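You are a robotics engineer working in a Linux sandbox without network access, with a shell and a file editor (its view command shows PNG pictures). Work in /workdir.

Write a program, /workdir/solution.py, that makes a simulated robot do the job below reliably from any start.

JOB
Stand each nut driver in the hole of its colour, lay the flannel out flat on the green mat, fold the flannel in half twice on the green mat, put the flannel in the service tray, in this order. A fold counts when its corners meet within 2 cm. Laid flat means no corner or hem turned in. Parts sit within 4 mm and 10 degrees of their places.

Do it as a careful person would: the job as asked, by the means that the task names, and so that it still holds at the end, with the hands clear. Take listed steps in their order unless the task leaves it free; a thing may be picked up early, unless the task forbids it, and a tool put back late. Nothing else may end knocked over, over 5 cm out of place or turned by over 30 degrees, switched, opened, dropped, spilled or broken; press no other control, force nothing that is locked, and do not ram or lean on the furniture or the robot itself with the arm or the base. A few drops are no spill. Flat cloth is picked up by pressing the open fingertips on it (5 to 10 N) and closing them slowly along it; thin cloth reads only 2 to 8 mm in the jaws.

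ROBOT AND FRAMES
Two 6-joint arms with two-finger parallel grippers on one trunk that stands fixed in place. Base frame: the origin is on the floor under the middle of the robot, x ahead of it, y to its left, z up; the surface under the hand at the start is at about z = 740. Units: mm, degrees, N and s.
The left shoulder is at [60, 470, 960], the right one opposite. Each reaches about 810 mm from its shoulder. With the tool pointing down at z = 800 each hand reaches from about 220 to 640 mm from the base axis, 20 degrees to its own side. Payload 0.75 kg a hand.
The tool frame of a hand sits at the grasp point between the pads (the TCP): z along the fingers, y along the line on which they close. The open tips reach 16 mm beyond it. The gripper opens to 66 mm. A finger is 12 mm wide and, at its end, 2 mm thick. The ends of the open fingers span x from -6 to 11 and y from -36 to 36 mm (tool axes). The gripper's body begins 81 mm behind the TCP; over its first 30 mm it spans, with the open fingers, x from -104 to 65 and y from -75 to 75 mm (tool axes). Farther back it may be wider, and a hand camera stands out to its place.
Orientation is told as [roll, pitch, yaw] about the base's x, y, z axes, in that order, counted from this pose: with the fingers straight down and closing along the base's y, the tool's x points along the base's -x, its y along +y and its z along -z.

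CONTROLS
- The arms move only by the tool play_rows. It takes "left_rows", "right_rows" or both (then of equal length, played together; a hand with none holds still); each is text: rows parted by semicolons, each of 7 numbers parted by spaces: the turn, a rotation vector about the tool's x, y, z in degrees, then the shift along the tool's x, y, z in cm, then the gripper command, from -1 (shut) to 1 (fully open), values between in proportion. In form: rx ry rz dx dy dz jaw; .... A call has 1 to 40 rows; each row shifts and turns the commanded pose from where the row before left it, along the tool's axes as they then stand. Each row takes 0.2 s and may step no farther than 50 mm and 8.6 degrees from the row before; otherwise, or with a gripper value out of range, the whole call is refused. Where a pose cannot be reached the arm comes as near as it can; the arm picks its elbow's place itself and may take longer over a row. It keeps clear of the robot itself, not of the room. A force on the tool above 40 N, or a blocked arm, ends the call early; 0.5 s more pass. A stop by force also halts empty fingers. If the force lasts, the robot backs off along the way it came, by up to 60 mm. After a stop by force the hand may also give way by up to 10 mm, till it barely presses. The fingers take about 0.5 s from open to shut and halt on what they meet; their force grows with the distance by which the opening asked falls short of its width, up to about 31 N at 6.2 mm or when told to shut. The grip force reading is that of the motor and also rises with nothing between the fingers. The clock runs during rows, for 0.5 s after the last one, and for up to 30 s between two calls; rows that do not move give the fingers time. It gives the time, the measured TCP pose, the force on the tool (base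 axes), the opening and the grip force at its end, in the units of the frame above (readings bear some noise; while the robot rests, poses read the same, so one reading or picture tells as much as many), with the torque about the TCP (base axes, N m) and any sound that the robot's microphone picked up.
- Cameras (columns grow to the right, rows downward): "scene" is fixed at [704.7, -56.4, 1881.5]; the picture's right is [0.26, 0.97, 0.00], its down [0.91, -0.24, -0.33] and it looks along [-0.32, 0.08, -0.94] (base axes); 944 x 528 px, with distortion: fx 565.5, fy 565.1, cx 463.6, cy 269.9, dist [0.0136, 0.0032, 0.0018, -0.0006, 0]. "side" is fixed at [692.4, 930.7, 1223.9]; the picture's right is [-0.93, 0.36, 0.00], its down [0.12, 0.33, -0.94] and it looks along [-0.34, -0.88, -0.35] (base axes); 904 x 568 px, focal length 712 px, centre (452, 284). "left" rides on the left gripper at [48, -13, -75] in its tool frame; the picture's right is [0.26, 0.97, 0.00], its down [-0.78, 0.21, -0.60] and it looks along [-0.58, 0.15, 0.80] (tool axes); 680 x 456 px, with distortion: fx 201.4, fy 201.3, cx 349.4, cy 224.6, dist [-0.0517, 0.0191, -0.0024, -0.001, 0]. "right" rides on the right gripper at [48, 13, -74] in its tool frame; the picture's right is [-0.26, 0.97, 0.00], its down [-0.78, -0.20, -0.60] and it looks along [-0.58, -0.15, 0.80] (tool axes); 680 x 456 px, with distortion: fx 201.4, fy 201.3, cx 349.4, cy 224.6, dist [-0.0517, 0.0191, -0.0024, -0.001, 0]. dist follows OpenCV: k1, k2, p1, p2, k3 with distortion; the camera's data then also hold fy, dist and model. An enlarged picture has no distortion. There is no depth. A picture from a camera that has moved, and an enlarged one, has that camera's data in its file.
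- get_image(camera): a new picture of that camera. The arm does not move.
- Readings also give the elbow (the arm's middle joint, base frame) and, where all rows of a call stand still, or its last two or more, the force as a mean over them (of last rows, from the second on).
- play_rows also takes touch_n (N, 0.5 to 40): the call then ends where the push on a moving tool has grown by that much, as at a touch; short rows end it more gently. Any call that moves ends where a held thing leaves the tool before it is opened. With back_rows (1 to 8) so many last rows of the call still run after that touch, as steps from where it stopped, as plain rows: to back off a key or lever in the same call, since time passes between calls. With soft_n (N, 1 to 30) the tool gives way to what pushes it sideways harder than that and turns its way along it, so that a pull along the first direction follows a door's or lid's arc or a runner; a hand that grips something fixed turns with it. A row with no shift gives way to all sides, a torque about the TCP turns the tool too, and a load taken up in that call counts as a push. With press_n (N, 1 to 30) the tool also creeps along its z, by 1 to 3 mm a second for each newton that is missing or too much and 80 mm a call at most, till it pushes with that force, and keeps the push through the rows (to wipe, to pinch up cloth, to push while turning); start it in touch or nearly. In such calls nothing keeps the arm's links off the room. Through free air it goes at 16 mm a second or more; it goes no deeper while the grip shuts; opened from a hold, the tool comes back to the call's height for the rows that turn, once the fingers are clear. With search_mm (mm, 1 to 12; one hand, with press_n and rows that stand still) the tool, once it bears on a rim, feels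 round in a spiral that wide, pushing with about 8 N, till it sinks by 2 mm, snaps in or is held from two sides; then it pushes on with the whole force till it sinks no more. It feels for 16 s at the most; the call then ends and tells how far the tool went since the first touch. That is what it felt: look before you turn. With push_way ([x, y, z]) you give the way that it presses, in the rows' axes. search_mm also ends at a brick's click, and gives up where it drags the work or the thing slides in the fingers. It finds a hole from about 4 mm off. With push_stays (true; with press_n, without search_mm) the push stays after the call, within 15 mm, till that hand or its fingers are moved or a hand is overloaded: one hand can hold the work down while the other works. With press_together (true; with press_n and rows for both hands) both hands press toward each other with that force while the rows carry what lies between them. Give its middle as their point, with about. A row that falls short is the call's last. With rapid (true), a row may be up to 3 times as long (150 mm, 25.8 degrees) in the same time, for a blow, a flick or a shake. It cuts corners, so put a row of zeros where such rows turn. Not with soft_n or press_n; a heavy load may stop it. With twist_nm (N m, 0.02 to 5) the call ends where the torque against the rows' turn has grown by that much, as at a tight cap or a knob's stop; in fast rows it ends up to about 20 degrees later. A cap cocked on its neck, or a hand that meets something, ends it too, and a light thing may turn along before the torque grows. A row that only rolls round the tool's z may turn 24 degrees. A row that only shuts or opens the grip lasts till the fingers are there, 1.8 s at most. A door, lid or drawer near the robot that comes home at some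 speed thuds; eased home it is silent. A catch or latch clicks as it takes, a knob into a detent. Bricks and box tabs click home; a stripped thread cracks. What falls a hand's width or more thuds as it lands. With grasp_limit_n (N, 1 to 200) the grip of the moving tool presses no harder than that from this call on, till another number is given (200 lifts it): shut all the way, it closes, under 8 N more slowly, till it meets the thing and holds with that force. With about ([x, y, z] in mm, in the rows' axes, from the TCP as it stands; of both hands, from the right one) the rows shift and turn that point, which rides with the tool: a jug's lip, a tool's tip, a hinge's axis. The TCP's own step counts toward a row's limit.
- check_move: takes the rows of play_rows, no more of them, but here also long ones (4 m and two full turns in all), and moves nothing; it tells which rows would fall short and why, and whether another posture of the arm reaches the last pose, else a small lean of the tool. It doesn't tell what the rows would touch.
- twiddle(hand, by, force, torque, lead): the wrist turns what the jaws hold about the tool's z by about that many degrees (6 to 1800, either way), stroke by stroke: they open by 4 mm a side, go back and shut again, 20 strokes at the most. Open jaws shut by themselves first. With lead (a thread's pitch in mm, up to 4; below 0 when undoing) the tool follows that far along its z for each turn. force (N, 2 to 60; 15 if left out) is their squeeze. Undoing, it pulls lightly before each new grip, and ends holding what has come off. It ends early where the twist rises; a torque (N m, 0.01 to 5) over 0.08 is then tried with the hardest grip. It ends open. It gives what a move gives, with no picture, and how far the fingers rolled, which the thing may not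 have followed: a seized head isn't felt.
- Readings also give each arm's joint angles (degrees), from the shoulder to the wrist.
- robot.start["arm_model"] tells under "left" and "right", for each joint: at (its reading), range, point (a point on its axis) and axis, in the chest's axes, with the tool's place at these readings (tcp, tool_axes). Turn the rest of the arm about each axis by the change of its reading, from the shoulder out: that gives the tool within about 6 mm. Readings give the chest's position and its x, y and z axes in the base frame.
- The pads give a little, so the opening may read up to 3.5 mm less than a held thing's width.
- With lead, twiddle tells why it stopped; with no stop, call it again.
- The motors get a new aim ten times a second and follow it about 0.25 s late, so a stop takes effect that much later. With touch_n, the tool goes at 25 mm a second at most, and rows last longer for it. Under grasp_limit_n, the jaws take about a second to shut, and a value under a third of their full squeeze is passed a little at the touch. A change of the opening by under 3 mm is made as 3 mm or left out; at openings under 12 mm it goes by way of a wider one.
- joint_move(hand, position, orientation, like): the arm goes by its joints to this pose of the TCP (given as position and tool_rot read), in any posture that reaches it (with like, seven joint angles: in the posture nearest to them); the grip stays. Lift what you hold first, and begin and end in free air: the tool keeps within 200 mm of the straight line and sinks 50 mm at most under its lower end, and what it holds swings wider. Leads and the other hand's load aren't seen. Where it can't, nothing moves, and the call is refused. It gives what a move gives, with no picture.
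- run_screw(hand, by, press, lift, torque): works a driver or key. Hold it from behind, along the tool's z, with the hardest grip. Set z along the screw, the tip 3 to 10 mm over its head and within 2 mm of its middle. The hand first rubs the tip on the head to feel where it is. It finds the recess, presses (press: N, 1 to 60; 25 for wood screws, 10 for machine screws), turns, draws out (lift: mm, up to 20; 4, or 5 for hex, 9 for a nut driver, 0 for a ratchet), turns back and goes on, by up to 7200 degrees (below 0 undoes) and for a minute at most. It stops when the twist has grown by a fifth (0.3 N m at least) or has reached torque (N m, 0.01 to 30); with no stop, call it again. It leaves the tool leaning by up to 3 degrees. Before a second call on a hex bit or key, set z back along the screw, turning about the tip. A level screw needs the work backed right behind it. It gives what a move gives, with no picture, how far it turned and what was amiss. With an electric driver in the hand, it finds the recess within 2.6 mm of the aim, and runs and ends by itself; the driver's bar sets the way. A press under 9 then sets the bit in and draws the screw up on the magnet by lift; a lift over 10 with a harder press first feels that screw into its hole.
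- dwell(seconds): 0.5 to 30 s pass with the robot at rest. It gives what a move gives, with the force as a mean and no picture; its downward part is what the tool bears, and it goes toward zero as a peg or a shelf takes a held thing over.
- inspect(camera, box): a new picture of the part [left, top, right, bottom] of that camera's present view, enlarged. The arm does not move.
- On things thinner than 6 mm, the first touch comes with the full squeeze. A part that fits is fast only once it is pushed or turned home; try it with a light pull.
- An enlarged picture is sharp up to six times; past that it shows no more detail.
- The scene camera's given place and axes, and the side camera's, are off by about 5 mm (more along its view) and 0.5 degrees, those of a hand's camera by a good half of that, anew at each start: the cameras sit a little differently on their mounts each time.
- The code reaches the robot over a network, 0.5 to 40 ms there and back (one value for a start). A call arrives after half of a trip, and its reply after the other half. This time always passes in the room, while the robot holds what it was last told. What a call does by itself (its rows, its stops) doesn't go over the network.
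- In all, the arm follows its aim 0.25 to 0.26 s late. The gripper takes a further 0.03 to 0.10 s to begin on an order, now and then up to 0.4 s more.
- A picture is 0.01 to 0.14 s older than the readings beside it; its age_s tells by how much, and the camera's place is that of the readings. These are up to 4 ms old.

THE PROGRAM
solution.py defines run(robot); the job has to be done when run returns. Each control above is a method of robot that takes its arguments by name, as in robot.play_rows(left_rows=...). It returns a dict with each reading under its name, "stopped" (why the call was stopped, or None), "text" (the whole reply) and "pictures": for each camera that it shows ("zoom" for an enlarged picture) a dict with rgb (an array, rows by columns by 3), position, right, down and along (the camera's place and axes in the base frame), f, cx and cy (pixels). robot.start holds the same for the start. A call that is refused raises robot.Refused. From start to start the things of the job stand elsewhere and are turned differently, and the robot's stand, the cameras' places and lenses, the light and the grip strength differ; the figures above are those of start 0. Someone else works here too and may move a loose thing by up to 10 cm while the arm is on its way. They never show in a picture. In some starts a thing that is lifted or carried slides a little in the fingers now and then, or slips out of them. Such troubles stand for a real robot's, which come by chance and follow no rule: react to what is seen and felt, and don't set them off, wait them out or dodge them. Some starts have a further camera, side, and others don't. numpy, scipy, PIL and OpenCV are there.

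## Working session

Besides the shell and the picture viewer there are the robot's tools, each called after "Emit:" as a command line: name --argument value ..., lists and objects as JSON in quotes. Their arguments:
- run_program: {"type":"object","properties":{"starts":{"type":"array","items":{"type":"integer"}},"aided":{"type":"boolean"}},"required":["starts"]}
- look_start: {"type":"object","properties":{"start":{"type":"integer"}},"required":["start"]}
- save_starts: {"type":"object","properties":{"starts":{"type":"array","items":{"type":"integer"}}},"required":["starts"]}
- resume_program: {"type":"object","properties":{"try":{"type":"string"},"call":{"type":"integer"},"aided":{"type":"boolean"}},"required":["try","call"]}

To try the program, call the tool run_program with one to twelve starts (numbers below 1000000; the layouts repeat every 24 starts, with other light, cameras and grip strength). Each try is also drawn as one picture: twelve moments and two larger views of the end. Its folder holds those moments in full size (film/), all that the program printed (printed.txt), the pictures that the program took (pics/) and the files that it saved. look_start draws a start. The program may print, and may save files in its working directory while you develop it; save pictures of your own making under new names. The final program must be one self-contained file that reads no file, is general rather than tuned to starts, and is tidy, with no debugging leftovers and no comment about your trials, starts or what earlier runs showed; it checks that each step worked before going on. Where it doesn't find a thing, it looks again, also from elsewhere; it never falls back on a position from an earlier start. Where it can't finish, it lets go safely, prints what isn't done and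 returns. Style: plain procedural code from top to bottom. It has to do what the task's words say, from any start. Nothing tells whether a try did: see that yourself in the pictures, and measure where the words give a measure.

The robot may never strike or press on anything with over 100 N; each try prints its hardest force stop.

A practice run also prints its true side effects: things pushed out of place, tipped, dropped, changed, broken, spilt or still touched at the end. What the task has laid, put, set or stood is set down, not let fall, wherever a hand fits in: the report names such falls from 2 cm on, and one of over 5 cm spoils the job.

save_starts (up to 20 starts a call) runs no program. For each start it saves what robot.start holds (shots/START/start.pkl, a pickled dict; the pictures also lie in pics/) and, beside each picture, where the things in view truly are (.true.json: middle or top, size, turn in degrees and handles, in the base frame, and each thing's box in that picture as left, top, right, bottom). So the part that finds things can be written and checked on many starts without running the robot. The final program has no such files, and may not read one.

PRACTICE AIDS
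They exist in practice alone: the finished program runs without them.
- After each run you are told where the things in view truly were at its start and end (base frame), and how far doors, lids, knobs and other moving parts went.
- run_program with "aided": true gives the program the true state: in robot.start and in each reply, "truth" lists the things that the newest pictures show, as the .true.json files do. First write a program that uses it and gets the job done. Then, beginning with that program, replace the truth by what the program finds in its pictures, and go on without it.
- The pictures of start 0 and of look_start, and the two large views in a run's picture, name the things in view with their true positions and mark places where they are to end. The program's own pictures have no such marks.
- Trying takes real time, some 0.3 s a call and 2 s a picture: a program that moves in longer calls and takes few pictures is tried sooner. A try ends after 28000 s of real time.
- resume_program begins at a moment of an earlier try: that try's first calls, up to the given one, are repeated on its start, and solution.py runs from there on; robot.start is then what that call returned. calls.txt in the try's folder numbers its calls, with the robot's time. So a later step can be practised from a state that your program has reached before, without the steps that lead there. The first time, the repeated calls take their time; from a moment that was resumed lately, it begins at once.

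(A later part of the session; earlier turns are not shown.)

```bash
cd /workdir && cat src/h_cloth_sight.py src/i_hanging_sight.py src/j_cloth_moves.py
```

```text
# ---------------------------------------------------------------- seeing the flannel

LONG_SIDE, SHORT_SIDE, HEM, CLOTH_CELL = 392.0, 335.0, 17.0, 1.5


def cloth_in(camera, centre, half, z):
    """The flannel in a top view: its mask, its outline and where its red stripes are, or None."""
    view, places, valid = top_view(camera, centre, half, z, CLOTH_CELL)
    warmth = (view[..., 0] - view[..., 2]) / (view.sum(-1) + 20)
    on_mat = within(S.mat, (-MAT_HALF, MAT_HALF), places, -4)
    in_tray = within(S.tray, TRAY_OUTSIDE, places, 12)
    yellow = (view[..., 1] - view[..., 2]) / (view.sum(-1) + 20)
    sure = valid & (warmth > 0.18) & (yellow > 0.15)
    if sure.sum() < 500:
        return None
    usual, usual_yellow = np.median(warmth[sure]), np.median(yellow[sure])
    stripes = (warmth > 0.9 * usual) & (tint(view)[..., 0] > np.median(tint(view)[sure, 0]) + 0.28)
    mask = np.where(on_mat, warmth > 0.45 * usual, (yellow > 0.68 * usual_yellow) & (warmth > 0.7 * usual)
                    | stripes & ~in_tray) & valid
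    mask = cv2.morphologyEx(mask.astype(np.uint8), cv2.MORPH_OPEN, np.ones((3, 3), np.uint8))
    mask = cv2.morphologyEx(mask, cv2.MORPH_CLOSE, cv2.getStructuringElement(cv2.MORPH_ELLIPSE, (7, 7)))
    contour = max(cv2.findContours(mask, cv2.RETR_EXTERNAL, cv2.CHAIN_APPROX_NONE)[0], key=cv2.contourArea, default=None)
    if contour is None or cv2.contourArea(contour) * CLOTH_CELL ** 2 < 6000:
        return None
    mask = cv2.drawContours(np.zeros_like(mask), [contour], 0, 1, -1)
    outline = ndimage.gaussian_filter1d(places[contour[:, 0, 1], contour[:, 0, 0]], 1.0, 0, mode="wrap")
    ground = (mask == 0) & ((view[..., 1] > 1.12 * view[..., 0]) | (warmth > 0.06) & ~on_mat)
    cloth = SimpleNamespace(view=view, ground=ground, centre=centre, origin=places[0, 0], mask=mask.astype(np.float32), outline=evenly(outline, 2.0),
                            depth=cv2.distanceTransform(mask, cv2.DIST_L2, 5) * CLOTH_CELL - CLOTH_CELL / 2,
                            stripes=(stripes & (mask > 0)).astype(np.float32),
                            share=mask.sum() * CLOTH_CELL ** 2 / (LONG_SIDE * SHORT_SIDE), middle=places[mask > 0].mean(0))
    cloth.corners = sharp_corners(cloth)
    return cloth


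def value_at(cloth, layer, places):
    places = np.asarray(places, float)
    cells = ((places[..., :2] - cloth.origin) / CLOTH_CELL)[..., ::-1]
    return sample(layer, cells.reshape(-1, 1, 2)).reshape(places.shape[:-1])


def evenly(outline, step):
    """A closed outline with its points evenly spaced, going anticlockwise."""
    closed = np.vstack([outline, outline[:1]])
    if np.sum(closed[:-1, 0] * closed[1:, 1] - closed[1:, 0] * closed[:-1, 1]) < 0:
        closed = closed[::-1]
    run = np.r_[0, np.cumsum(length(np.diff(closed, axis=0)))]
    return np.stack([np.interp(np.arange(0, run[-1], step), run, closed[:, i]) for i in (0, 1)], -1)


def sharp_corners(cloth):
    """The points of the outline that jut out, each matched with the looks of a true corner."""
    outline = cloth.outline
    ahead, behind = (unit(np.roll(outline, shift, 0) - outline) for shift in (-12, 12))
    angles = np.degrees(np.arctan2(ahead[:, 0] * behind[:, 1] - ahead[:, 1] * behind[:, 0], np.sum(ahead * behind, 1))) % 360
    peaks = np.flatnonzero((angles == ndimage.minimum_filter1d(angles, 17, mode="wrap")) & (angles < 145))
    return [match_corner(cloth, outline[i], heading(ahead[i]) + angles[i] / 2, angles[i]) for i in peaks]


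def match_corner(cloth, place, inward, angle):
    """Fit two square edges, with a stripe beside the short one; `long` is the long one's heading."""
    steps = np.arange(4.0, 35.0, 5.0)
    row = lambda offset: np.stack([np.full(len(steps), offset), steps], -1)
    inside, outside = (np.vstack([row(offset), row(offset)[:, ::-1]]) for offset in (3.0, -3.0))
    places = place + np.stack(np.mgrid[-6:7:1.5, -6:7:1.5], -1).reshape(-1, 1, 2)
    best = SimpleNamespace(place=place, inward=inward, angle=angle, long=inward, likeness=0.0)
    for turn in np.arange(-20, 21, 4):
        for side in (-1, 1):
            axes = np.array([direction(inward + turn + 45 * side), direction(inward + turn - 45 * side)])
            seen = lambda layer, points: value_at(cloth, layer, places + points @ axes).mean(1)
            stripe = np.max([seen(cloth.stripes, row(offset)) for offset in HEM + np.array([-3, 0, 3])], 0)
            likeness = (seen(cloth.mask, inside) * (1 - seen(cloth.mask, outside))) ** 2 * (0.3 + 0.7 * stripe)
            if likeness.max() > max(best.likeness, 0.2):
                fitted = places[likeness > likeness.max() - 0.02, 0].mean(0)
                best = SimpleNamespace(place=fitted, inward=inward + turn, angle=angle, long=inward + turn + 45 * side,
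                                       likeness=likeness.max())
    return best


def near_grips(cloth):
    """For each hand, the outermost spot where the side that faces the robot runs straight across the stripes."""
    slopes = np.gradient(ndimage.gaussian_filter(cloth.stripes, 1.5))
    along = S.mat[2] - 90 + wrap(np.angle(np.sum((slopes[0] + 1j * slopes[1]) ** 2), True) / 2 - S.mat[2] + 90, 180)
    chords = np.roll(cloth.outline, -7, 0) - cloth.outline
    before, after = np.roll(unit(chords), 7, 0), unit(chords)
    local = to_frame(np.array([0, 0, along]), cloth.outline)
    allowed = np.full(len(local), 24.0)
    for corner in cloth.corners:
        if corner.likeness > 0.6 and abs(wrap(corner.long - along, 180)) < 40:
            allowed[length(cloth.outline - corner.place) < 24] = 42.0
    straight = np.minimum(before @ direction(along), after @ direction(along)) > np.cos(np.radians(allowed))
    if abs(wrap(along - S.mat[2] + 90)) > 40 or straight.sum() < 80:
        return {}
    spots = np.flatnonzero(straight & (np.abs(local[:, 1] - np.median(local[straight, 1])) < 20 + allowed))
    grips = {}
    for hand, sign, inset in zip(HANDS, (-1, 1), (4, 7)):
        i = (spots[np.argmax(sign * local[spots, 0])] - sign * inset) % len(local)
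        inner = cloth.outline[(i - 18 * sign) % len(local)]
        beyond = np.max(sign * (local[local[:, 1] < local[i, 1] + 70, 0] - local[i, 0]))
        grips[hand] = SimpleNamespace(place=cloth.outline[i], index=i, beyond=beyond,
                                      inward=wrap(heading(sign * (cloth.outline[i] - inner)) + 90))
    return grips


def side_is_straight(cloth, grips):
    """Whether the flannel lies broad, and its outline runs fairly straight from one grip to the other."""
    left, right = grips["left"], grips["right"]
    arc = np.roll(cloth.outline, -left.index, 0)[:(right.index - left.index) % len(cloth.outline) + 1]
    chord = right.place - left.place
    return cloth.share > 0.42 and length(chord) > 235 and np.abs((arc - left.place) @ across(unit(chord))).max() < 28


def sides_of(corners):
    return length(np.roll(corners, -1, 0) - corners)


def outermost(cloth, way):
    """The corner of the outline that lies farthest along a heading."""
    place = cloth.outline[np.argmax(cloth.outline @ direction(way))]
    seen = min(cloth.corners, key=lambda corner: length(corner.place - place), default=None)
    return seen.place if seen and seen.likeness > 0.6 and length(seen.place - place) < 6 else place


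def four_corners(cloth):
    """The corners of an oblong outline, anticlockwise from the one nearest the mat's near left."""
    sides = np.roll(cloth.outline, -10, 0) - cloth.outline
    turn = np.angle(np.sum(np.exp(4j * (np.arctan2(sides[:, 1], sides[:, 0]) - np.radians(S.mat[2])))), True) / 4
    return np.array([outermost(cloth, S.mat[2] + turn + way) for way in (135, 225, 315, 45)])


def lies_flat(cloth):
    """Whether the flannel lies on the mat with a long edge toward the robot, and no corner or hem turned in."""
    corners = four_corners(cloth)
    lack = np.tile([LONG_SIDE, SHORT_SIDE], 2) - sides_of(corners)
    dent = max(cv2.pointPolygonTest(corners.astype(np.float32), tuple(point), True) for point in cloth.outline)
    likeness = [max((each.likeness for each in cloth.corners if length(each.place - corner) < 6), default=0) for corner in corners]
    log("flat?", lack, "dent %.1f" % dent, np.array(likeness) * 10, "share %.3f" % cloth.share, "off %.0f" % (np.abs(to_frame(S.mat, corners)) - MAT_HALF).max())  # DEV
    return min(likeness) > 0.55 and lack.max() < 20 and dent < 16 and cloth.share > 0.98 and \
        within(S.mat, (-MAT_HALF, MAT_HALF), corners, 8).all()


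def cloth_on_table(middle=None):
    """The flannel as seen from above, in a field round the mat or round another middle."""
    middle = S.mat[:2] if middle is None else middle
    return cloth_in(take_close_up("scene", mat_corners(90) + at_height(middle - S.mat[:2], 0)), middle, MAT_HALF + 130, TABLE_Z + 3)


def look_at_cloth(hands=HANDS, middle=None):
    """Move these hands out of the way and look at the flannel from above."""
    park(hands, mat_corners(10) if middle is None else np.vstack([mat_corners(10), tray_corners()]))
    cloth = cloth_on_table(middle)
    describe(cloth)  # DEV
    if cloth is None:
        raise Trouble("the flannel is not to be seen")
    return cloth


def lies_as_before(cloth):
    """Whether no part of the flannel has come on to ground that was bare."""
    now = cloth_on_table(cloth.centre)
    bare = ndimage.binary_erosion(cloth.ground, iterations=5)
    if now is not None and np.sum(now.mask[bare]) * CLOTH_CELL ** 2 >= 900: log("MOVED", np.sum(now.mask[bare]) * CLOTH_CELL ** 2)  # DEV
    return now is not None and np.sum(now.mask[bare]) * CLOTH_CELL ** 2 < 900




# ---------------------------------------------------------------- seeing the hanging flannel

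def upright_view(camera, top, facing):
    """The picture laid on an upright plane under a place: colours and places, indexed by depth and width."""
    depths, widths = np.arange(210.0, 470.0), np.arange(-130.0, 130.0)
    places = top - depths[:, None, None] * UP + widths[:, None] * at_height(direction(facing - 90), 0)
    return cv2.GaussianBlur(sample(camera["rgb"].astype(np.float32), project(camera, places)), (0, 0), 1.5, sigmaY=0.8), places


def level_stripes(view):
    """Each red stripe that runs across a view between yellow cloth, as its row in every column or nan."""
    red, green, blue = np.moveaxis(view, -1, 0)
    hue = (green - blue) / np.maximum(red - blue, 0.3 * red + 3)
    beside = np.minimum(np.roll(hue, 9, 0), np.roll(hue, -9, 0))
    ridge = (beside - hue) * (beside > 0.5) * (red > blue + 8)
    labels, count = ndimage.label(ridge > 0.16)
    stripes = []
    for label in range(1, count + 1):
        weights = (ridge - 0.15) * (labels == label)
        thickness = (weights > 0).sum(0)
        rows = np.arange(len(view)) @ weights / (weights.sum(0) + 1e-9)
        rows[(thickness < 3) | (thickness > 14)] = np.nan
        if np.isfinite(rows).sum() >= 22:
            stripes.append(rows)
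    return stripes


def hem_contrast(view, rows):
    """How sharply the picture changes a hem's width below a stripe, in each column."""
    below = np.nan_to_num(rows)[:, None] + np.arange(8, 42)
    levels = np.log(sample(view, np.stack([np.broadcast_to(np.arange(len(rows))[:, None], below.shape), below], -1)) + 8)
    return np.abs(levels[:, 5:] - levels[:, :-5]).max((1, 2))


def crossing(origins, rays):
    """The points nearest to pairs of sight lines."""
    gap, cosine = origins[1] - origins[0], np.sum(rays[0] * rays[1], -1)
    return origins[0] + rays[0] * ((rays[0] @ gap - cosine * (rays[1] @ gap)) / (1 - cosine ** 2))[:, None]


def hem_spots(cameras, top, facing):
    """Spots on the stripe of a hem that hangs level before two cameras, one above the other."""
    views, places = zip(*(upright_view(camera, top, facing) for camera in cameras))
    eyes, others, spots = [camera["position"] for camera in cameras], level_stripes(views[1]), []
    for rows in level_stripes(views[0]):
        curves = []
        for other in others:
            shared = np.flatnonzero(np.isfinite(rows + other))
            overlap = len(shared) / np.sum(np.isfinite(rows) | np.isfinite(other))
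            if len(shared) >= 22 and overlap > 0.4:
                rays = [unit(places[0][0, shared] - found[shared, None] * UP - eye) for found, eye in zip((rows, other), eyes)]
                curve = ndimage.gaussian_filter1d(crossing(eyes, rays), 2.0, 0, mode="nearest")
                if np.median(length((curve - top)[:, :2])) < 125:
                    curves.append((overlap, shared, curve))
        if curves:
            _, shared, curve = max(curves, key=lambda match: match[0])
            contrast = hem_contrast(views[0], rows)[shared]
            for i in range(10, len(curve) - 10, 3):
                around = slice(max(0, i - 16), i + 17)
                way = unit(curve[around][-3:].mean(0) - curve[around][:3].mean(0))
                spots.append(SimpleNamespace(place=curve[i], depth=length(curve[i] - top), contrast=np.median(contrast[around]),
                                             slope=abs(np.degrees(np.arcsin(way @ unit(curve[i] - top)))),
                                             slant=wrap(heading(way) - facing + 90), margin=min(i, len(curve) - i)))
    return spots
# ---------------------------------------------------------------- handling the flannel

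PINCH_OPENING, SWEEP_OPENING, HANDS_APART = 38.0, 44.0, 235.0


class Mishap(Trouble):
    """The flannel was missed or lost, and has to be looked at afresh."""


def reaching(hand, place, twist, least=0):
    """The posture at a place with the fingers leaning outward no more than is needed, or None."""
    for lean in range(least, 100, 2):
        axes = tool_axes(bearing(hand, place), lean) @ about_z(-twist)
        for q in postures(hand, place, axes, TIP, 1):
            if q[2] > 36 and abs(q[3]) < 90:
                return q
    return None


def reach_at(hand, height):
    """How far from its shoulder a hand can carry the flannel at a height above the mat."""
    for radius in range(min(810, int(700 + height)), 500, -5):
        if reaching(hand, at_height(SHOULDER[hand][:2] + [radius, 0], TABLE_Z + height), 0) is not None:
            break
    return radius - 5.0


def yaw_of(hand):
    """Where the hand would face if its lean away from the shoulder were taken out."""
    place, axes = aimed_at(hand)
    side = at_height(across(direction(bearing(hand, place))), 0)
    return bearing(hand, place) + np.degrees(np.arctan2(side @ -axes[:, 0], side @ axes[:, 1]))


def holds_cloth(hand):
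    return 0.7 < width(hand) < 25


def carry(paths):
    """Follow paths with the flannel. The fingers hardly feel it, so only the next look tells whether it was lost."""
    for _ in range(4):
        stopped = follow(paths)
        if not stopped or all(np.abs(path[-1] - S.reading[hand]).max() < 4 for hand, path in paths.items()):
            return
        if "left the tool" not in stopped:
            break
        done = np.argmin(sum(length(np.array(path) - S.reading[hand]) for hand, path in paths.items()))
        paths = {hand: path[done + 1:] or path[-1:] for hand, path in paths.items()}
        for hand in paths:
            anchor(hand)
    raise Mishap(stopped)


def glide(stations, yaws=None, step=26.0):
    """Carry the flannel through stations, each with a place for every hand, leaning as the reach needs."""
    routes = {hand: np.array([aimed_at(hand)[0]] + [station[hand] for station in stations]) for hand in stations[0]}
    run = np.r_[0, np.cumsum(np.max([length(np.diff(places, axis=0)) for places in routes.values()], 0) + 1e-6)]
    first = {hand: yaw_of(hand) for hand in routes}
    spin = {hand: wrap(yaws[hand] - first[hand]) if yaws else 0.0 for hand in routes}
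    count = int(max(run[-1] / step, *(abs(angle) / 7 for angle in spin.values()))) + 1
    paths = {}
    for hand, places in routes.items():
        q, paths[hand] = S.goal[hand], []
        for share in np.arange(1, count + 1) / count:
            place = np.array([np.interp(share * run[-1], run, places[:, i]) for i in range(3)])
            twist = np.clip(first[hand] + share * spin[hand] - bearing(hand, place), -150, 150)
            ideal, axes = reaching(hand, place, twist), tool_pose(hand, q)[1]
            turn = np.zeros(3) if ideal is None else turn_of(axes.T @ tool_pose(hand, ideal)[1])
            q = solve_near(hand, place, axes @ turned(turn * min(1.0, 14.0 / (length(turn) + 1e-9))), q)
            paths[hand].append(q)
    carry(paths)


def above_mat(place, height):
    return at_height(place, TABLE_Z + height)


def abreast(left, span, height, way=None):
    """A station with the left hand over a place and the right hand a span from it, by default along the mat."""
    way = S.mat[2] - 90 if way is None else way
    return {"left": above_mat(left, height), "right": above_mat(left[:2] + span * direction(way), height)}


def span_of(where=now_at):
    return length(where("left")[0] - where("right")[0])


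def hang_up(left, height, yaws):
    """Raise the flannel that both hands hold, till it hangs between them along the mat."""
    start, gap = aimed_at("left")[0], aimed_at("right")[0] - aimed_at("left")[0]
    span, way = max(length(gap) - 20, HANDS_APART), heading(gap)
    glide([abreast(start[:2] + share ** 2 * (left - start[:2]), span, 60 + np.sqrt(share) * (height - 60),
                   way + share * wrap(S.mat[2] - 90 - way)) for share in (0.1, 0.3, 0.5, 0.75, 1)], yaws)


def stretch():
    """Part the hands till the flannel holds them back; returns the span at which it is just straight."""
    left = aimed_at("left")[0]
    slack = np.clip(span_of(aimed_at) - span_of(), -4, 4)
    while span_of(aimed_at) - span_of() < slack + 8:
        if span_of() > LONG_SIDE + 45:
            raise Mishap("the flannel does not hang between the hands")
        glide([abreast(left, span_of(aimed_at) + 13, left[2] - TABLE_Z)])
    log("SPAN", span_of()); snap()  # DEV
    return span_of()


def tipped(axes, toward, angle):
    """These axes, turned so that the fingertips point more toward a heading."""
    return turned(angle * at_height(direction(toward - 90), 0)) @ axes


def low_pose(hand, spots, yaw, toward=0.0, tilt=0.0, ground=TABLE_Z, least=0):
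    """The least lean with which the fingertips can touch the ground at these spots, or None."""
    outward = 1 if abs(wrap(yaw - bearing(hand, spots[0]))) <= 90 else -1
    for lean in range(least, 50, 4):
        axes = tipped(tool_axes(yaw, outward * lean), toward, tilt)
        options = [[q for q in postures(hand, at_height(spot, ground - 6), axes, TIP, 1)
                    if q[2] > 34 and abs(q[3]) < 100 and headroom(hand, q, ground=TABLE_Z - 20) > 0] for spot in spots]
        if all(options):
            return SimpleNamespace(hand=hand, spot=spots[0], yaw=yaw, lean=lean, axes=axes, posture=options[0][0])
    return None


def facing(hand, place, line_heading):
    """Of the two ways along a line, the one that leads away from the shoulder."""
    return bearing(hand, place) + wrap(line_heading - bearing(hand, place), 180)


def plan_pinch(hand, cloth, target, shun=()):
    """Where and how both fingers can press on the cloth nearest to a target; None if out of reach."""
    grid = target + np.stack(np.mgrid[-60:61:2, -60:61:2], -1).reshape(-1, 2)
    grid = grid[within(S.mat, (-MAT_HALF, MAT_HALF), grid, -3)]
    feet = np.array([[x, y] for x in (-5, 5) for y in (-PINCH_OPENING / 2 - 1.5, PINCH_OPENING / 2 + 1.5)])
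    plans = []
    for turn in np.arange(-90, 90, 7.5) if len(grid) else []:
        yaw = bearing(hand, target) + turn
        cramped = value_at(cloth, cloth.depth, grid[:, None] + from_frame(np.array([0, 0, yaw]), feet)).min(1) < 4
        plan = not cramped.all() and low_pose(hand, [grid[np.argmin(length(grid - target) + 1000 * cramped)]], yaw)
        if plan and arms_apart(hand, plan.posture) > 38:
            plan.cost = length(plan.spot - target) + 0.25 * plan.lean + 0.04 * abs(turn)
            plan.cost += sum(max(0.0, 20 - 0.5 * abs(wrap(yaw - failed, 180))) for failed in shun)
            plans.append(plan)
    return min(plans, key=lambda plan: plan.cost, default=None)


def plan_sweep(hand, edge, inward, yaw=None, least=0, tilt=5.0, opening=SWEEP_OPENING):
    """How one finger, on the mat before an edge, can sweep all layers up against the other; None if out of reach."""
    spots = [edge + inset * direction(inward) for inset in (opening / 2 - 6, opening - 6)]
    plan = low_pose(hand, spots, facing(hand, edge, inward + 90) if yaw is None else yaw, inward, tilt, least=least)
    if plan:
        plan.inward, plan.opening = inward, opening
    return plan


def hover(plans, cloth, opening, top):
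    """Bring the open fingers over their spots; returns whether the flannel still lies as it was seen."""
    for plan in plans:
        travel(plan.hand, line(plan.hand, plan.posture, above_mat(plan.spot, top + 20))[-1], opening, TABLE_Z + top + 80)
    settle([plan.hand for plan in plans], 2.0)
    return lies_as_before(cloth)


def close_on_cloth(plans, paths, openings, regrips=0):
    """Shut the fingers while they press on the mat and follow their paths, and lift them a little.

    The grip stays weak where the last bit of the order is left out; only opening a little cures that.
    """
    down = list(unit(sum(plan.axes.T @ -UP for plan in plans)))
    follow(paths, openings, press_n=7.0, push_way=down)
    for _ in range(regrips):
        weak = [hand for hand in paths if S.last[hand + "_grasp_force"] < 12 and width(hand) < 5]
        if weak:
            follow({hand: [S.goal[hand]] * 4 for hand in weak}, [10, 0, 0, 0], press_n=4.0, push_way=down)
    log("GRIP", [(plan.hand, int(plan.yaw), plan.lean, plan.spot, now_at(plan.hand)[0], width(plan.hand)) for plan in plans])  # DEV
    draw_off({hand: 38 * UP for hand in paths}, 9)
    for hand in paths:
        anchor(hand)
    log("HELD", "sweep" if hasattr(plans[0], "inward") else "pinch", [(width(hand), int(S.last[hand + "_grasp_force"])) for hand in paths])  # DEV


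def pinch(plan, cloth, top):
    """Pinch up a ridge of the top layer; returns whether that worked."""
    if not hover([plan], cloth, PINCH_OPENING, top):
        return False
    move(plan.hand, above_mat(plan.spot, 2), plan.axes, step=7)
    close_on_cloth([plan], {plan.hand: [S.goal[plan.hand]] * 8}, PINCH_OPENING * np.r_[1, np.linspace(1, 0, 6), 0])
    return holds_cloth(plan.hand)


def sweep(plans, cloth):
    """Take an edge, with all its layers, between the fingers; returns whether it lay where it was seen."""
    opening, paths = plans[0].opening, {}
    shares = np.r_[0, 0, np.linspace(0, 0.7, 8), 1, 1, 1, 1]
    if not hover(plans, cloth, opening, 20.0):
        return False
    follow({plan.hand: line(plan.hand, S.goal[plan.hand], above_mat(plan.spot, 4), count=6) for plan in plans})
    for plan in plans:
        q, paths[plan.hand] = S.goal[plan.hand], []
        for share in shares:
            place = above_mat(plan.spot + share * opening / 2 * direction(plan.inward), 4)
            q = solve_near(plan.hand, place, tipped(plan.axes, plan.inward, 6.0 * share ** 1.5), q)
            paths[plan.hand].append(q)
    close_on_cloth(plans, paths, opening * (1 - shares), 3)
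    return True


def draw_off(shifts, step):
    follow({hand: line(hand, S.goal[hand], aimed_at(hand)[0] + shift, step=step) for hand, shift in shifts.items()})


def slide(cloth, spots, shift, turn=0.0):
    """Press both fingertips on the flannel at the first spot in reach, slide it along the mat, and then turn it."""
    spots = np.array(spots)[value_at(cloth, cloth.depth, spots) > 42]
    plans = (low_pose(hand, [spot, spot + shift], bearing(hand, spot + shift) - turn / 2) for spot in spots for hand in HANDS[::-1])
    plan = next(filter(None, plans), None)
    log("slide", shift, turn, plan and (plan.hand, plan.spot, plan.lean))  # DEV
    if plan and hover([plan], cloth, FULLY_OPEN, 25.0):
        hand, end = plan.hand, above_mat(plan.spot + shift + 6 * unit(shift), 4)
        move(hand, above_mat(plan.spot, 4), step=7)
        path = [S.goal[hand]] * 3 + line(hand, S.goal[hand], end, step=8)
        for angle in np.linspace(0, turn, int(abs(turn) / 6) + 1)[1:]:
            path.append(solve_near(hand, end, about_z(angle) @ plan.axes, path[-1]))
        follow({hand: path}, press_n=3.0, push_way=list(plan.axes.T @ -UP))
        draw_off({hand: 60 * UP}, 12)


def let_go(hands):
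    """Open the fingers where they are and draw them up out of the cloth."""
    set_opening(hands, 30.0)
    draw_off({hand: 60 * UP for hand in hands}, 15)


def lead_edge(ends, way, height, tilt, least=0, hands=HANDS):
    """Lead a held edge to these places, the hands tipped forward along a heading as far as their reach allows."""
    poses = {}
    for hand, end in zip(hands, ends):
        yaw = yaw_of(hand) + wrap(way + 90 - yaw_of(hand), 180)
        options = (low_pose(hand, [end[:2]], yaw, way + 180, less, TABLE_Z + height + 2, least) for less in range(tilt, -41, -5))
        pose = next(filter(None, options), None)
        poses[hand] = (above_mat(end, height), pose.axes if pose else None)
        log("lead edge", hand, end, height, pose and pose.lean, pose and pose.axes[:, 2] * 10)  # DEV
    count = max(len(line(hand, S.goal[hand], *poses[hand], step=14)) for hand in hands)
    carry({hand: line(hand, S.goal[hand], *poses[hand], count=count) for hand in hands})


def leave_edge(hands=HANDS):
    """Open the fingers while they rise, so that the edge springs flat."""
    follow({hand: line(hand, S.goal[hand], aimed_at(hand)[0] + 12 * UP, count=5) for hand in hands}, [12, 24, 40, 56, 64])
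    draw_off({hand: 30 * UP for hand in hands}, 12)


def put_down():
    """After a mishap, lower whatever may still hang in the fingers on to the mat and let it go."""
    hands = [hand for hand in HANDS if S.opening[hand] == 0]
    spots = from_frame(S.mat, np.linspace([-40, 0], [-150, 190], 20))
    for _ in range(2):
        try:
            for hand in hands:
                anchor(hand)
            if hands and max(aimed_at(hand)[0][2] for hand in hands) > TABLE_Z + 70:
                spot = spots[np.argmax(distance_from(hands[0], spots) < 730)]
                if len(hands) == 2:
                    spot = from_frame(S.mat, np.maximum(to_frame(S.mat, spot), [-200, HANDS_APART / 2]))
                stations = (abreast(spot, HANDS_APART * (len(hands) - 1), height) for height in (300, 60))
                glide([{hand: station[hand] for hand in hands} for station in stations])
            break
        except Mishap:
            continue
    let_go(hands or HANDS)
```

```bash
cd /workdir && cat src/k_spreading.py src/l_folding.py src/m_stowing.py
```

```text
# ---------------------------------------------------------------- spreading the flannel
# Hung from a corner, the flannel has a stretch of its far hem level, next to the far end of a long edge.
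# Stretched between these two, it hangs flat, with the other long edge free.

HANGING_Z = 1390.0
HANG = SHORT_SIDE - 24  # from the fingertips down to the free edge, held by a long edge
FLAP = 27.0  # how far a held edge lies beyond the fingertips when it is put down


def take_corner(cloth):
    """With the right hand, pinch the flannel where it looks most like a true corner."""
    failed = []
    for _ in range(5):
        plans = []
        for corner in cloth.corners + [SimpleNamespace(place=cloth.middle, likeness=-0.5)]:
            plan = plan_pinch("right", cloth, corner.place, failed)
            if plan:
                plans.append((corner.likeness + length(corner.place - cloth.middle) / 800 - plan.cost / 100, plan))
        if not plans:
            break
        log("take worth %.2f cost %.0f" % (max(w for w, _ in plans), max(plans, key=lambda rated: rated[0])[1].cost))  # DEV
        plan = max(plans, key=lambda rated: rated[0])[1]
        if pinch(plan, cloth, 75.0 if cloth.share < 0.35 else 35.0):
            return
        let_go(["right"])
        cloth, failed = look_at_cloth(), failed + [plan.yaw]
    raise Mishap("the right hand could not pinch the flannel")


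def hanging_spot():
    """A spot well inside the mat over which both hands can work."""
    local = np.stack(np.mgrid[-110:1:10, -110:201:10], -1).reshape(-1, 2)
    spots = from_frame(S.mat, local)
    return spots[np.argmin(distance_from("right", spots) + 3 * (distance_from("left", spots) - 720).clip(0)
                           + 2 * (330 - spots[:, 0]).clip(0) + (local - [-20, 0]) ** 2 @ [0.01, 0.004])]


def pointing(hand, place, lean, twist):
    """The posture at a place with the fingers leaning away from the shoulder, or None."""
    options = postures(hand, place, tool_axes(bearing(hand, place), lean) @ about_z(-twist), TIP, 1)
    return next((q for q in options if abs(q[3]) < 90 and q[2] > 28), None)


def roll_to(hand, angle):
    """Turn the wrist's last joint, and let the flannel come to rest."""
    q = np.r_[S.goal[hand][:5], angle]
    carry({hand: list(np.linspace(S.goal[hand], q, int(abs(angle - S.goal[hand][5]) / 8) + 2)) + [q] * 4})


def sight_hem(stands, steepest):
    """Look from both stands of the left hand for the best spot on a level hem; None unless it is seen twice."""
    top, cameras, found = now_at("right")[0], [take_picture("left")], None
    facing = bearing("left", top)
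    for _ in range(4):
        stands.reverse()
        follow({"left": line("left", S.goal["left"], *tool_pose("left", stands[0], TIP), step=20) + [stands[0]]})
        cameras.append(take_picture("left"))
        spots = [spot for spot in hem_spots(sorted(cameras[-2:], key=lambda camera: camera["position"][2]), top, facing)
                 if spot.slope < steepest and abs(spot.slant) < 35 and spot.contrast > 0.4 and 285 < spot.depth < 395]
        before, found = found, min(spots, key=lambda spot: spot.depth + spot.slope + 0.2 * abs(spot.slant), default=None)
        if found is None:
            return None
        log("hem", found.place, "depth %.0f slope %.0f slant %.0f contrast %.1f" % (found.depth, found.slope, found.slant, found.contrast))  # DEV
        if before and min(length(spot.place - before.place) for spot in spots) < 5:
            return found
    return None


def grip_hem(spot):
    """From below, get the left hand's fingers round a hanging hem and shut them; returns whether they hold it."""
    forward = at_height(direction(bearing("left", spot.place)), 0)
    options = (pointing("left", spot.place + 8 * (forward + UP), lean, 90) for lean in range(135, 109, -5))
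    q = next((q for q in options if q is not None), None)
    if q is None:
        return False
    place, axes = tool_pose("left", q, TIP)
    before = line("left", q, place - 65 * axes[:, 2])[-1]
    follow({"left": swing("left", S.goal["left"], before)}, 44.0)
    settle(["left"], 2.0)
    move("left", place, axes, step=14)
    set_opening(["left"], 0.0, 3)
    move("left", place - 45 * forward, step=14)
    log("HELD hem", holds_cloth("left"), width("left"), "lean %.0f" % np.degrees(np.arccos(-axes[2, 2]))); snap(); take_picture("left")  # DEV
    return holds_cloth("left")


def catch_hem():
    """Hang the flannel from the right hand and turn it till the left hand can take its level hem."""
    spot = hanging_spot()
    top, facing = at_height(spot, HANGING_Z), bearing("left", spot)
    roll = 160.0 * np.sign(S.goal["right"][5])
    glide([{"right": above_mat(aimed_at("right")[0], 200)}, {"right": top}], {"right": bearing("right", spot) - 0.9 * roll})
    stands = [pointing("left", at_height(spot - 200 * direction(facing), HANGING_Z - depth), 97, 0) for depth in (400, 350)]
    travel("left", stands[0], FULLY_OPEN, 930)
    settle(["left"], 4.0)
    for turn, share in enumerate(np.r_[1:-1.1:-0.25, -0.6:1.1:0.4]):
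        roll_to("right", share * roll)
        hem = sight_hem(stands, 12 if turn < 9 else 22)
        if hem and grip_hem(hem):
            return True
        if hem:
            move("left", aimed_at("left")[0] - at_height(50 * direction(facing), 30), opening=FULLY_OPEN)
            follow({"left": swing("left", S.goal["left"], stands[0])})
    snap()  # DEV
    return False


def trail_out():
    """Draw the flannel that hangs from the right hand along the mat, so that its lowest corner lies bare."""
    park(["left"], mat_corners(10))
    start, end = from_frame(S.mat, [[-20, 130], [-40, -170]])
    start = end + unit(start - end) * min(300, 300 - (distance_from("right", start) - 640))
    glide([{"right": above_mat(start, 500)}, {"right": above_mat(0.8 * start + 0.2 * end, 420)}, {"right": above_mat(end, 130)}])
    let_go(["right"])


def farthest_left(height, side):
    """How far along the mat the left hand can carry the flannel at a height."""
    xs = np.arange(-200.0, 241.0, 4.0)
    reached = distance_from("left", from_frame(S.mat, np.c_[xs, np.full(len(xs), side)])) < reach_at("left", height)
    return xs[reached].max(initial=xs[0])


def home_corner():
    """Where on the mat the flannel's near left corner is to lie: the nearer the left shoulder, the farther the mat is."""
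    far = distance_from("left", S.mat)
    return np.array([max(np.interp(far, [700, 860], [-168, -186]), 250 - S.mat[0]), np.interp(far, [720, 860], [196, 222])])


def lay_away(span, side, height=HANG + 14):
    """Lay the flannel that hangs roughly by a long edge down away from the robot, so that its free edge lies nearest."""
    start = max(230 - S.mat[0], -205)
    while farthest_left(110, side) < start + 225:
        side += 5
    run = min(290.0, farthest_left(110, side) - start)
    station = lambda x, height: abreast(from_frame(S.mat, [start + x, side]), span, height)
    glide([station(10, height + 40), station(0, height)])
    set_opening(HANDS, 0.0, 4)
    glide([station(200, height - 100)], step=36)
    glide([station(run, 110)], step=18)
    let_go(HANDS)


def open_up(cloth):
    """Get a long edge of the flannel to lie on the near side of the mat."""
    take_corner(cloth)
    if not catch_hem():
        return trail_out()
    end = abreast(from_frame(S.mat, [-100, home_corner()[1] - 35]), 290, 390)
    halfway = {hand: (aimed_at(hand)[0] + end[hand]) / 2 for hand in HANDS}
    halfway["right"] += 60 * unit(halfway["right"] - halfway["left"])
    glide([halfway, end])
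    span = stretch() - 6
    lay_away(span, home_corner()[1] - 18 + min(span - 382, 0), HANG - 11)


def plan_hem_grip(hand, grip):
    plans = (plan_sweep(hand, grip.place, grip.inward, tilt=tilt) for tilt in (5.0, 1.0))
    return to_frame(S.mat, grip.place)[0] > 9 - MAT_HALF[0] and next(filter(None, plans), None)


def take_near_side(cloth):
    """Slide the ends of the near side to where the hands can take them, and take them; returns the grips and their plans."""
    for _ in range(5):
        grips = near_grips(cloth)
        if not grips:
            break
        plans = [plan_hem_grip(hand, grips[hand]) for hand in HANDS]
        if all(plans) and sweep(plans, cloth):
            return grips, plans
        if not all(plans):
            hand = HANDS[bool(plans[0])]
            place = to_frame(S.mat, grips[hand].place)
            goal = [max(280 - S.mat[0], -175), home_corner()[1] - grips[hand].beyond if hand == "left" else place[1]]
            inward = unit(cloth.middle - grips[hand].place)
            slide(cloth, grips[hand].place + np.arange(40, 200, 5)[:, None] * inward, from_frame(S.mat, goal) - grips[hand].place)
        cloth = look_at_cloth()
    raise Mishap("the near side of the flannel is out of reach")


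def lift_edge(cloth):
    """Take the near side by its ends and stretch it in the air along the mat; returns the span, and where the left hand is."""
    grips, plans = take_near_side(cloth)
    side = home_corner()[1] - grips["left"].beyond
    hang_up(from_frame(S.mat, [-90, side]), HANG + 50, {plan.hand: S.mat[2] + plan.yaw - plan.inward for plan in plans})
    return stretch(), side


def fling(stroke):
    """Draw the hanging flannel back, swing it forward, and lower it just as its free edge has swung farthest."""
    course = [(share * stroke, 0) for share in [0.33, 0.78] + [1] * 10 + [0.5]] + [(0, 5), (0, 45), (25, 75), (50, 100)]
    back = at_height(direction(S.mat[2] + 180), 0)
    carry({hand: [line(hand, S.goal[hand], aimed_at(hand)[0] + x * back - drop * UP)[-1] for x, drop in course] for hand in HANDS})


def lay_out(span, side):
    """Lay the flannel that hangs by a long edge flat toward the robot. Where the left arm is too short, it is swung out."""
    near = home_corner()[0] + FLAP
    station = lambda x, height: abreast(from_frame(S.mat, [x, side]), span, height)
    wanted = near + HANG + 25
    far = min(wanted, farthest_left(HANG + 10, side))
    glide([station(far, HANG + 30)])
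    log("deficit", wanted - far)  # DEV
    if wanted - far > 12:
        fling(min(2.2 * (wanted - far), 95))
    else:
        glide([station(far - 5, HANG + 12), station(far - 45, HANG - 20)], step=18)
    glide([station(near + 55, 62)], step=18)
    lead_edge(station(near, 0).values(), S.mat[2] + 180, 19, 20)
    leave_edge()


def spread_flannel():
    """Get the flannel flat on the mat, a long edge toward the robot; returns how it lies."""
    layings = []
    for _ in range(30):
        cloth = look_at_cloth()
        save_state("round%d" % S.count)  # DEV
        if lies_flat(cloth):
            return cloth
        if S.last["t"] > getattr(S, "limit", 1e9): break  # DEV
        try:
            grips = near_grips(cloth)
            log("GRIPS", [(g.place, int(g.inward), int(g.beyond)) for g in grips.values()], grips and side_is_straight(cloth, grips))  # DEV
            if len(layings) < 6 and grips and side_is_straight(cloth, grips):
                # A hem that is turned under comes out only when it hangs free, so the edges take turns.
                whole = length(grips["left"].place - grips["right"].place) > LONG_SIDE - 77
                layings.append(lay_out if whole and layings[-1:] != [lay_out] else lay_away)
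                log("DO", layings[-1].__name__)  # DEV
                layings[-1](*lift_edge(cloth))
            else:
                layings = []
                log("DO open_up")  # DEV
                open_up(cloth)
        except Mishap as mishap:
            log("MISHAP", mishap)  # DEV
            put_down()
    raise Trouble("the flannel could not be laid flat")
# ---------------------------------------------------------------- folding the flannel
# Each fold: the length of the edge that is carried over, the depth of the result, how far from the
# corners the hands take hold, how far they lean apart, and how far the edge springs beyond the fingertips.

FIRST_FOLD = SimpleNamespace(size=LONG_SIDE, depth=161.0, insets=np.array([[24.0], [-24.0]]), lean=0, flap=28.0, grip=0.0)
SECOND_FOLD = SimpleNamespace(size=163.0, depth=188.0, insets=np.array([[28.0], [-18.0]]), lean=32, flap=22.0, grip=2.7)


def far_edge(way, size):
    """The left and the right corner of the edge that lies farthest along a heading."""
    cloth = cloth_on_table()
    describe(cloth)  # DEV
    corners = cloth and np.array([outermost(cloth, way + side) for side in (45, -45)])
    if cloth is None or abs(length(corners[1] - corners[0]) - size) > 22:
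        raise Mishap("the far edge of the flannel is not to be seen")
    return corners


def draw_near(fold):
    """Raise the held edge over the near side of the mat till the far edge is in reach; returns that edge's corners."""
    held, wanted = np.array([aimed_at(hand)[0][:2] for hand in HANDS]), fold.depth - 192
    side = min(to_frame(S.mat, held[0])[1], 185.0)
    reached = lambda x, tilt: low_pose("left", [from_frame(S.mat, [x - fold.flap, side])], S.mat[2] - 90,
                                       S.mat[2] + 180, tilt, TABLE_Z + 20, fold.lean)
    while side < 196 and not reached(wanted, 5):
        side += 4
    while wanted > fold.depth - 235 and not reached(wanted, -10):
        wanted -= 4
    ends = from_frame(S.mat, [max(-205, 205 - S.mat[0]), side] - np.array([[0, 0], [0, length(held[1] - held[0])]]))
    height = fold.depth - 22
    lead_edge((held + ends) / 2, S.mat[2], 0.6 * height, 0, fold.lean)
    for _ in range(4):
        lead_edge(ends, S.mat[2], height, 0, fold.lean)
        corners = far_edge(S.mat[2], fold.size)
        beyond = to_frame(S.mat, corners)[:, 0].min() - wanted
        log("beyond", beyond, height)  # DEV
        if beyond < 10:
            break
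        height += beyond
    return corners


def depths_between(ends, way):
    """Beside each hand, how far it is from the fold to the far edge."""
    cloth, span = cloth_on_table(), length(ends[1] - ends[0])
    describe(cloth)  # DEV
    if cloth is None:
        raise Mishap("the flannel is not to be seen")
    along, aside = to_frame(np.r_[ends[0], way], cloth.outline).T
    lanes = [np.abs(aside - lane) < 8 for lane in (-min(span / 2, 110), min(span / 2, 110) - span)]
    return np.array([[np.ptp(along[lane]) if lane.any() else 0.0] for lane in lanes])


def pat_down(corners, way, least):
    """Pat the flannel with both hands, step by step out to two corners, so that the creases of the grips lie flat."""
    ahead = direction(way)
    set_opening(HANDS, 0.0, 1)
    lead_edge(corners - 30 * ahead + [[9], [-9]] * direction(way - 90), way, 28, 0, least)
    settle(HANDS, 2.0)
    paths = {hand: [S.goal[hand]] for hand in HANDS}
    for hand, path in paths.items():
        start = aimed_at(hand)[0][:2]
        for forward in (0, 12, 23):
            for height in (16, 16, 8, 0, -4, -4, -4, 8, 16):
                path += line(hand, path[-1], above_mat(start + forward * ahead, height), count=1)
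        path += line(hand, path[-1], above_mat(start + 23 * ahead, 70), count=4)
    follow(paths)


def take_near_edge(cloth, fold):
    """Take the edge that faces the robot by both its ends, the hands facing each other."""
    for _ in range(3):
        near_left, near_right, far_right, far_left = four_corners(cloth)
        way = heading(far_left + far_right - near_left - near_right)
        edges = [near_left, near_right] + fold.insets * unit(near_right - near_left)
        plans = [plan_sweep(hand, edge, way, way + turn, fold.lean) for hand, edge, turn in zip(HANDS, edges, (-90, 90))]
        if not all(plans):
            break
        if sweep(plans, cloth):
            tipsnap(half=60)  # DEV
            return
        cloth = look_at_cloth()
    raise Mishap("the near edge could not be taken")


def fold_over(cloth, fold):
    """Carry the near edge over to the far one; returns how the flannel then lies."""
    take_near_edge(cloth, fold)
    corners = draw_near(fold)
    for short, height, tilt in ((fold.depth - 22, fold.depth - 32, 0), (90, 95, 0), (42, 52, 10), (10, 22, 20)):
        way = heading(corners[1] - corners[0]) + 90
        ends = corners + fold.insets * direction(way - 90) - fold.flap * direction(way)
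        lead_edge(ends - short * direction(way), way, height, tilt, fold.lean)
        if short > 50:
            corners = far_edge(way, fold.size)
    S.end = ends, way, corners; save_state("above%d" % fold.depth); topsnap(corners.mean(0) - [90, 0], fold.size / 2 + 35)  # DEV
    more = 2 * (depths_between(ends, way) - fold.depth) - 10
    log("MORE", more.ravel(), "ends", ends.ravel(), "corners", corners.ravel())  # DEV
    lead_edge(ends + np.clip(more, -10, 10) * direction(way), way, 18, 20, fold.lean)
    tell("lowered")  # DEV
    leave_edge()
    tell("released")  # DEV
    pat_down(corners, way, fold.lean)
    cloth = look_at_cloth()
    log("FOLDED", sides_of(four_corners(cloth))); topsnap(cloth.middle, fold.size / 2 + 35); tell("fold%d" % fold.depth); save_state("fold%d" % (1 + (fold is SECOND_FOLD)))  # DEV
    return cloth


def turn_strip(strip, pivot=75.0, lever=215.0):
    """Press on the once folded flannel with both hands, and swing its right end away from the robot."""
    near_left, near_right, far_right, far_left = four_corners(strip)
    way = heading(near_right + far_right - near_left - far_left)
    first = (near_left + far_left) / 2 + pivot * direction(way)
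    last = from_frame(S.mat, [max(-183, 235 - S.mat[0]) + pivot, min(125, -40 - S.mat[1])])
    turn = wrap(S.mat[2] - way)
    while distance_from("right", last + lever * direction(way + turn)) > 700:
        turn -= 3
    log("turn", first, last, way, turn)  # DEV
    paths = {hand: [] for hand in HANDS}
    for share in np.linspace(0, 1, 28):
        spot = first + share * (last - first) + np.sin(np.pi * share) * 25 * direction(S.mat[2] - 35)
        places = spot, spot + (lever + 8 * min(1, 8 * share)) * direction(way + share * turn)
        for hand, place in zip(HANDS, places):
            paths[hand].append(reaching(hand, above_mat(place, 2), 70 * (share - 0.5), 24))
    if any(q is None for path in paths.values() for q in path):
        raise Trouble("the strip is out of reach")
    for hand in HANDS:
        travel(hand, line(hand, paths[hand][0], tool_pose(hand, paths[hand][0], TIP)[0] + 30 * UP)[-1], 0.0, TABLE_Z + 100)
    settle(HANDS, 2.5)
    follow({hand: line(hand, S.goal[hand], *tool_pose(hand, paths[hand][0], TIP), count=4) for hand in HANDS})
    follow({hand: paths[hand][:1] * 3 + paths[hand] for hand in HANDS}, press_n=3.0)
    snap()  # DEV
    draw_off({hand: 60 * UP for hand in HANDS}, 12)
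    strip = look_at_cloth()
    log("TURNED", to_frame(S.mat, four_corners(strip)).astype(int).tolist()); save_state("turned")  # DEV
    return strip


# ---------------------------------------------------------------- putting the flannel in the tray
# Drawn along by its last fold, the flannel has no loose corner in front that could catch.

def last_fold(packet):
    """The middle of the side that lies opposite the striped hems, and the heading from those hems to it."""
    corners = four_corners(packet)
    middles = (corners + np.roll(corners, -1, 0)) / 2
    striped = []
    for side, middle in enumerate(middles):
        inward = unit(middles[side - 2] - middle)
        band = middle + np.arange(-60, 61, 4)[:, None, None] * across(inward) + np.arange(12, 45, 2)[:, None] * inward
        striped.append(value_at(packet, packet.stripes, band).max(1).mean())
    side = np.argmax(striped)
    log("striped", np.array(striped) * 10)  # DEV
    return middles[side - 2], heading(middles[side - 2] - middles[side])


def turn_round(packet, turn):
    """Slide the folded flannel to a spot near the tray and turn it there under the right hand's fingertips."""
    spots = from_frame(S.mat, [[-66, y] for y in range(105, -100, -5)])
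    shift = spots[np.argmax(distance_from("right", spots) < 570)] - packet.middle
    slide(packet, [packet.middle], shift, turn if distance_from("right", packet.middle) < 580 else 0.0)


def draw_into_tray(packet, fold, way):
    """Take the flannel by its fold, and draw it low over the tray's wall on to the floor."""
    lane = np.mean(TRAY_INSIDE, 0)[0] - 4
    plan = plan_sweep("left", fold, way + 180, tilt=9.0, opening=52.0)
    if not plan:
        raise Trouble("the folded flannel is out of reach")
    if not sweep([plan], packet):
        return
    if not holds_cloth("left"):
        return let_go(["left"])
    way, first = S.tray[2] + 90, to_frame(S.tray, fold)[1]
    lead_edge([fold + 10 * direction(way)], way, 50, 20, hands=["left"])
    for y, height in ((min(first + 90, 20), 54), (30, 54), (60, 34)):
        lead_edge([from_frame(S.tray, [lane, y])], way, height, 20, hands=["left"])
        snap()  # DEV
    leave_edge(["left"])


def stow_flannel():
    for _ in range(8):
        packet = look_at_cloth(middle=from_frame(S.mat, [0, 200]))
        log("PACKET", sides_of(four_corners(packet))); save_state("packet%d" % S.count); snap()  # DEV
        if within(S.tray, TRAY_INSIDE, packet.outline, 3).all():
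            return
        fold, way = last_fold(packet)
        turn = wrap(S.tray[2] + 90 - way)
        if abs(turn) > 25:
            turn_round(packet, 1.03 * turn)
        else:
            draw_into_tray(packet, fold, way)
    raise Trouble("the folded flannel could not be brought into the tray")
```

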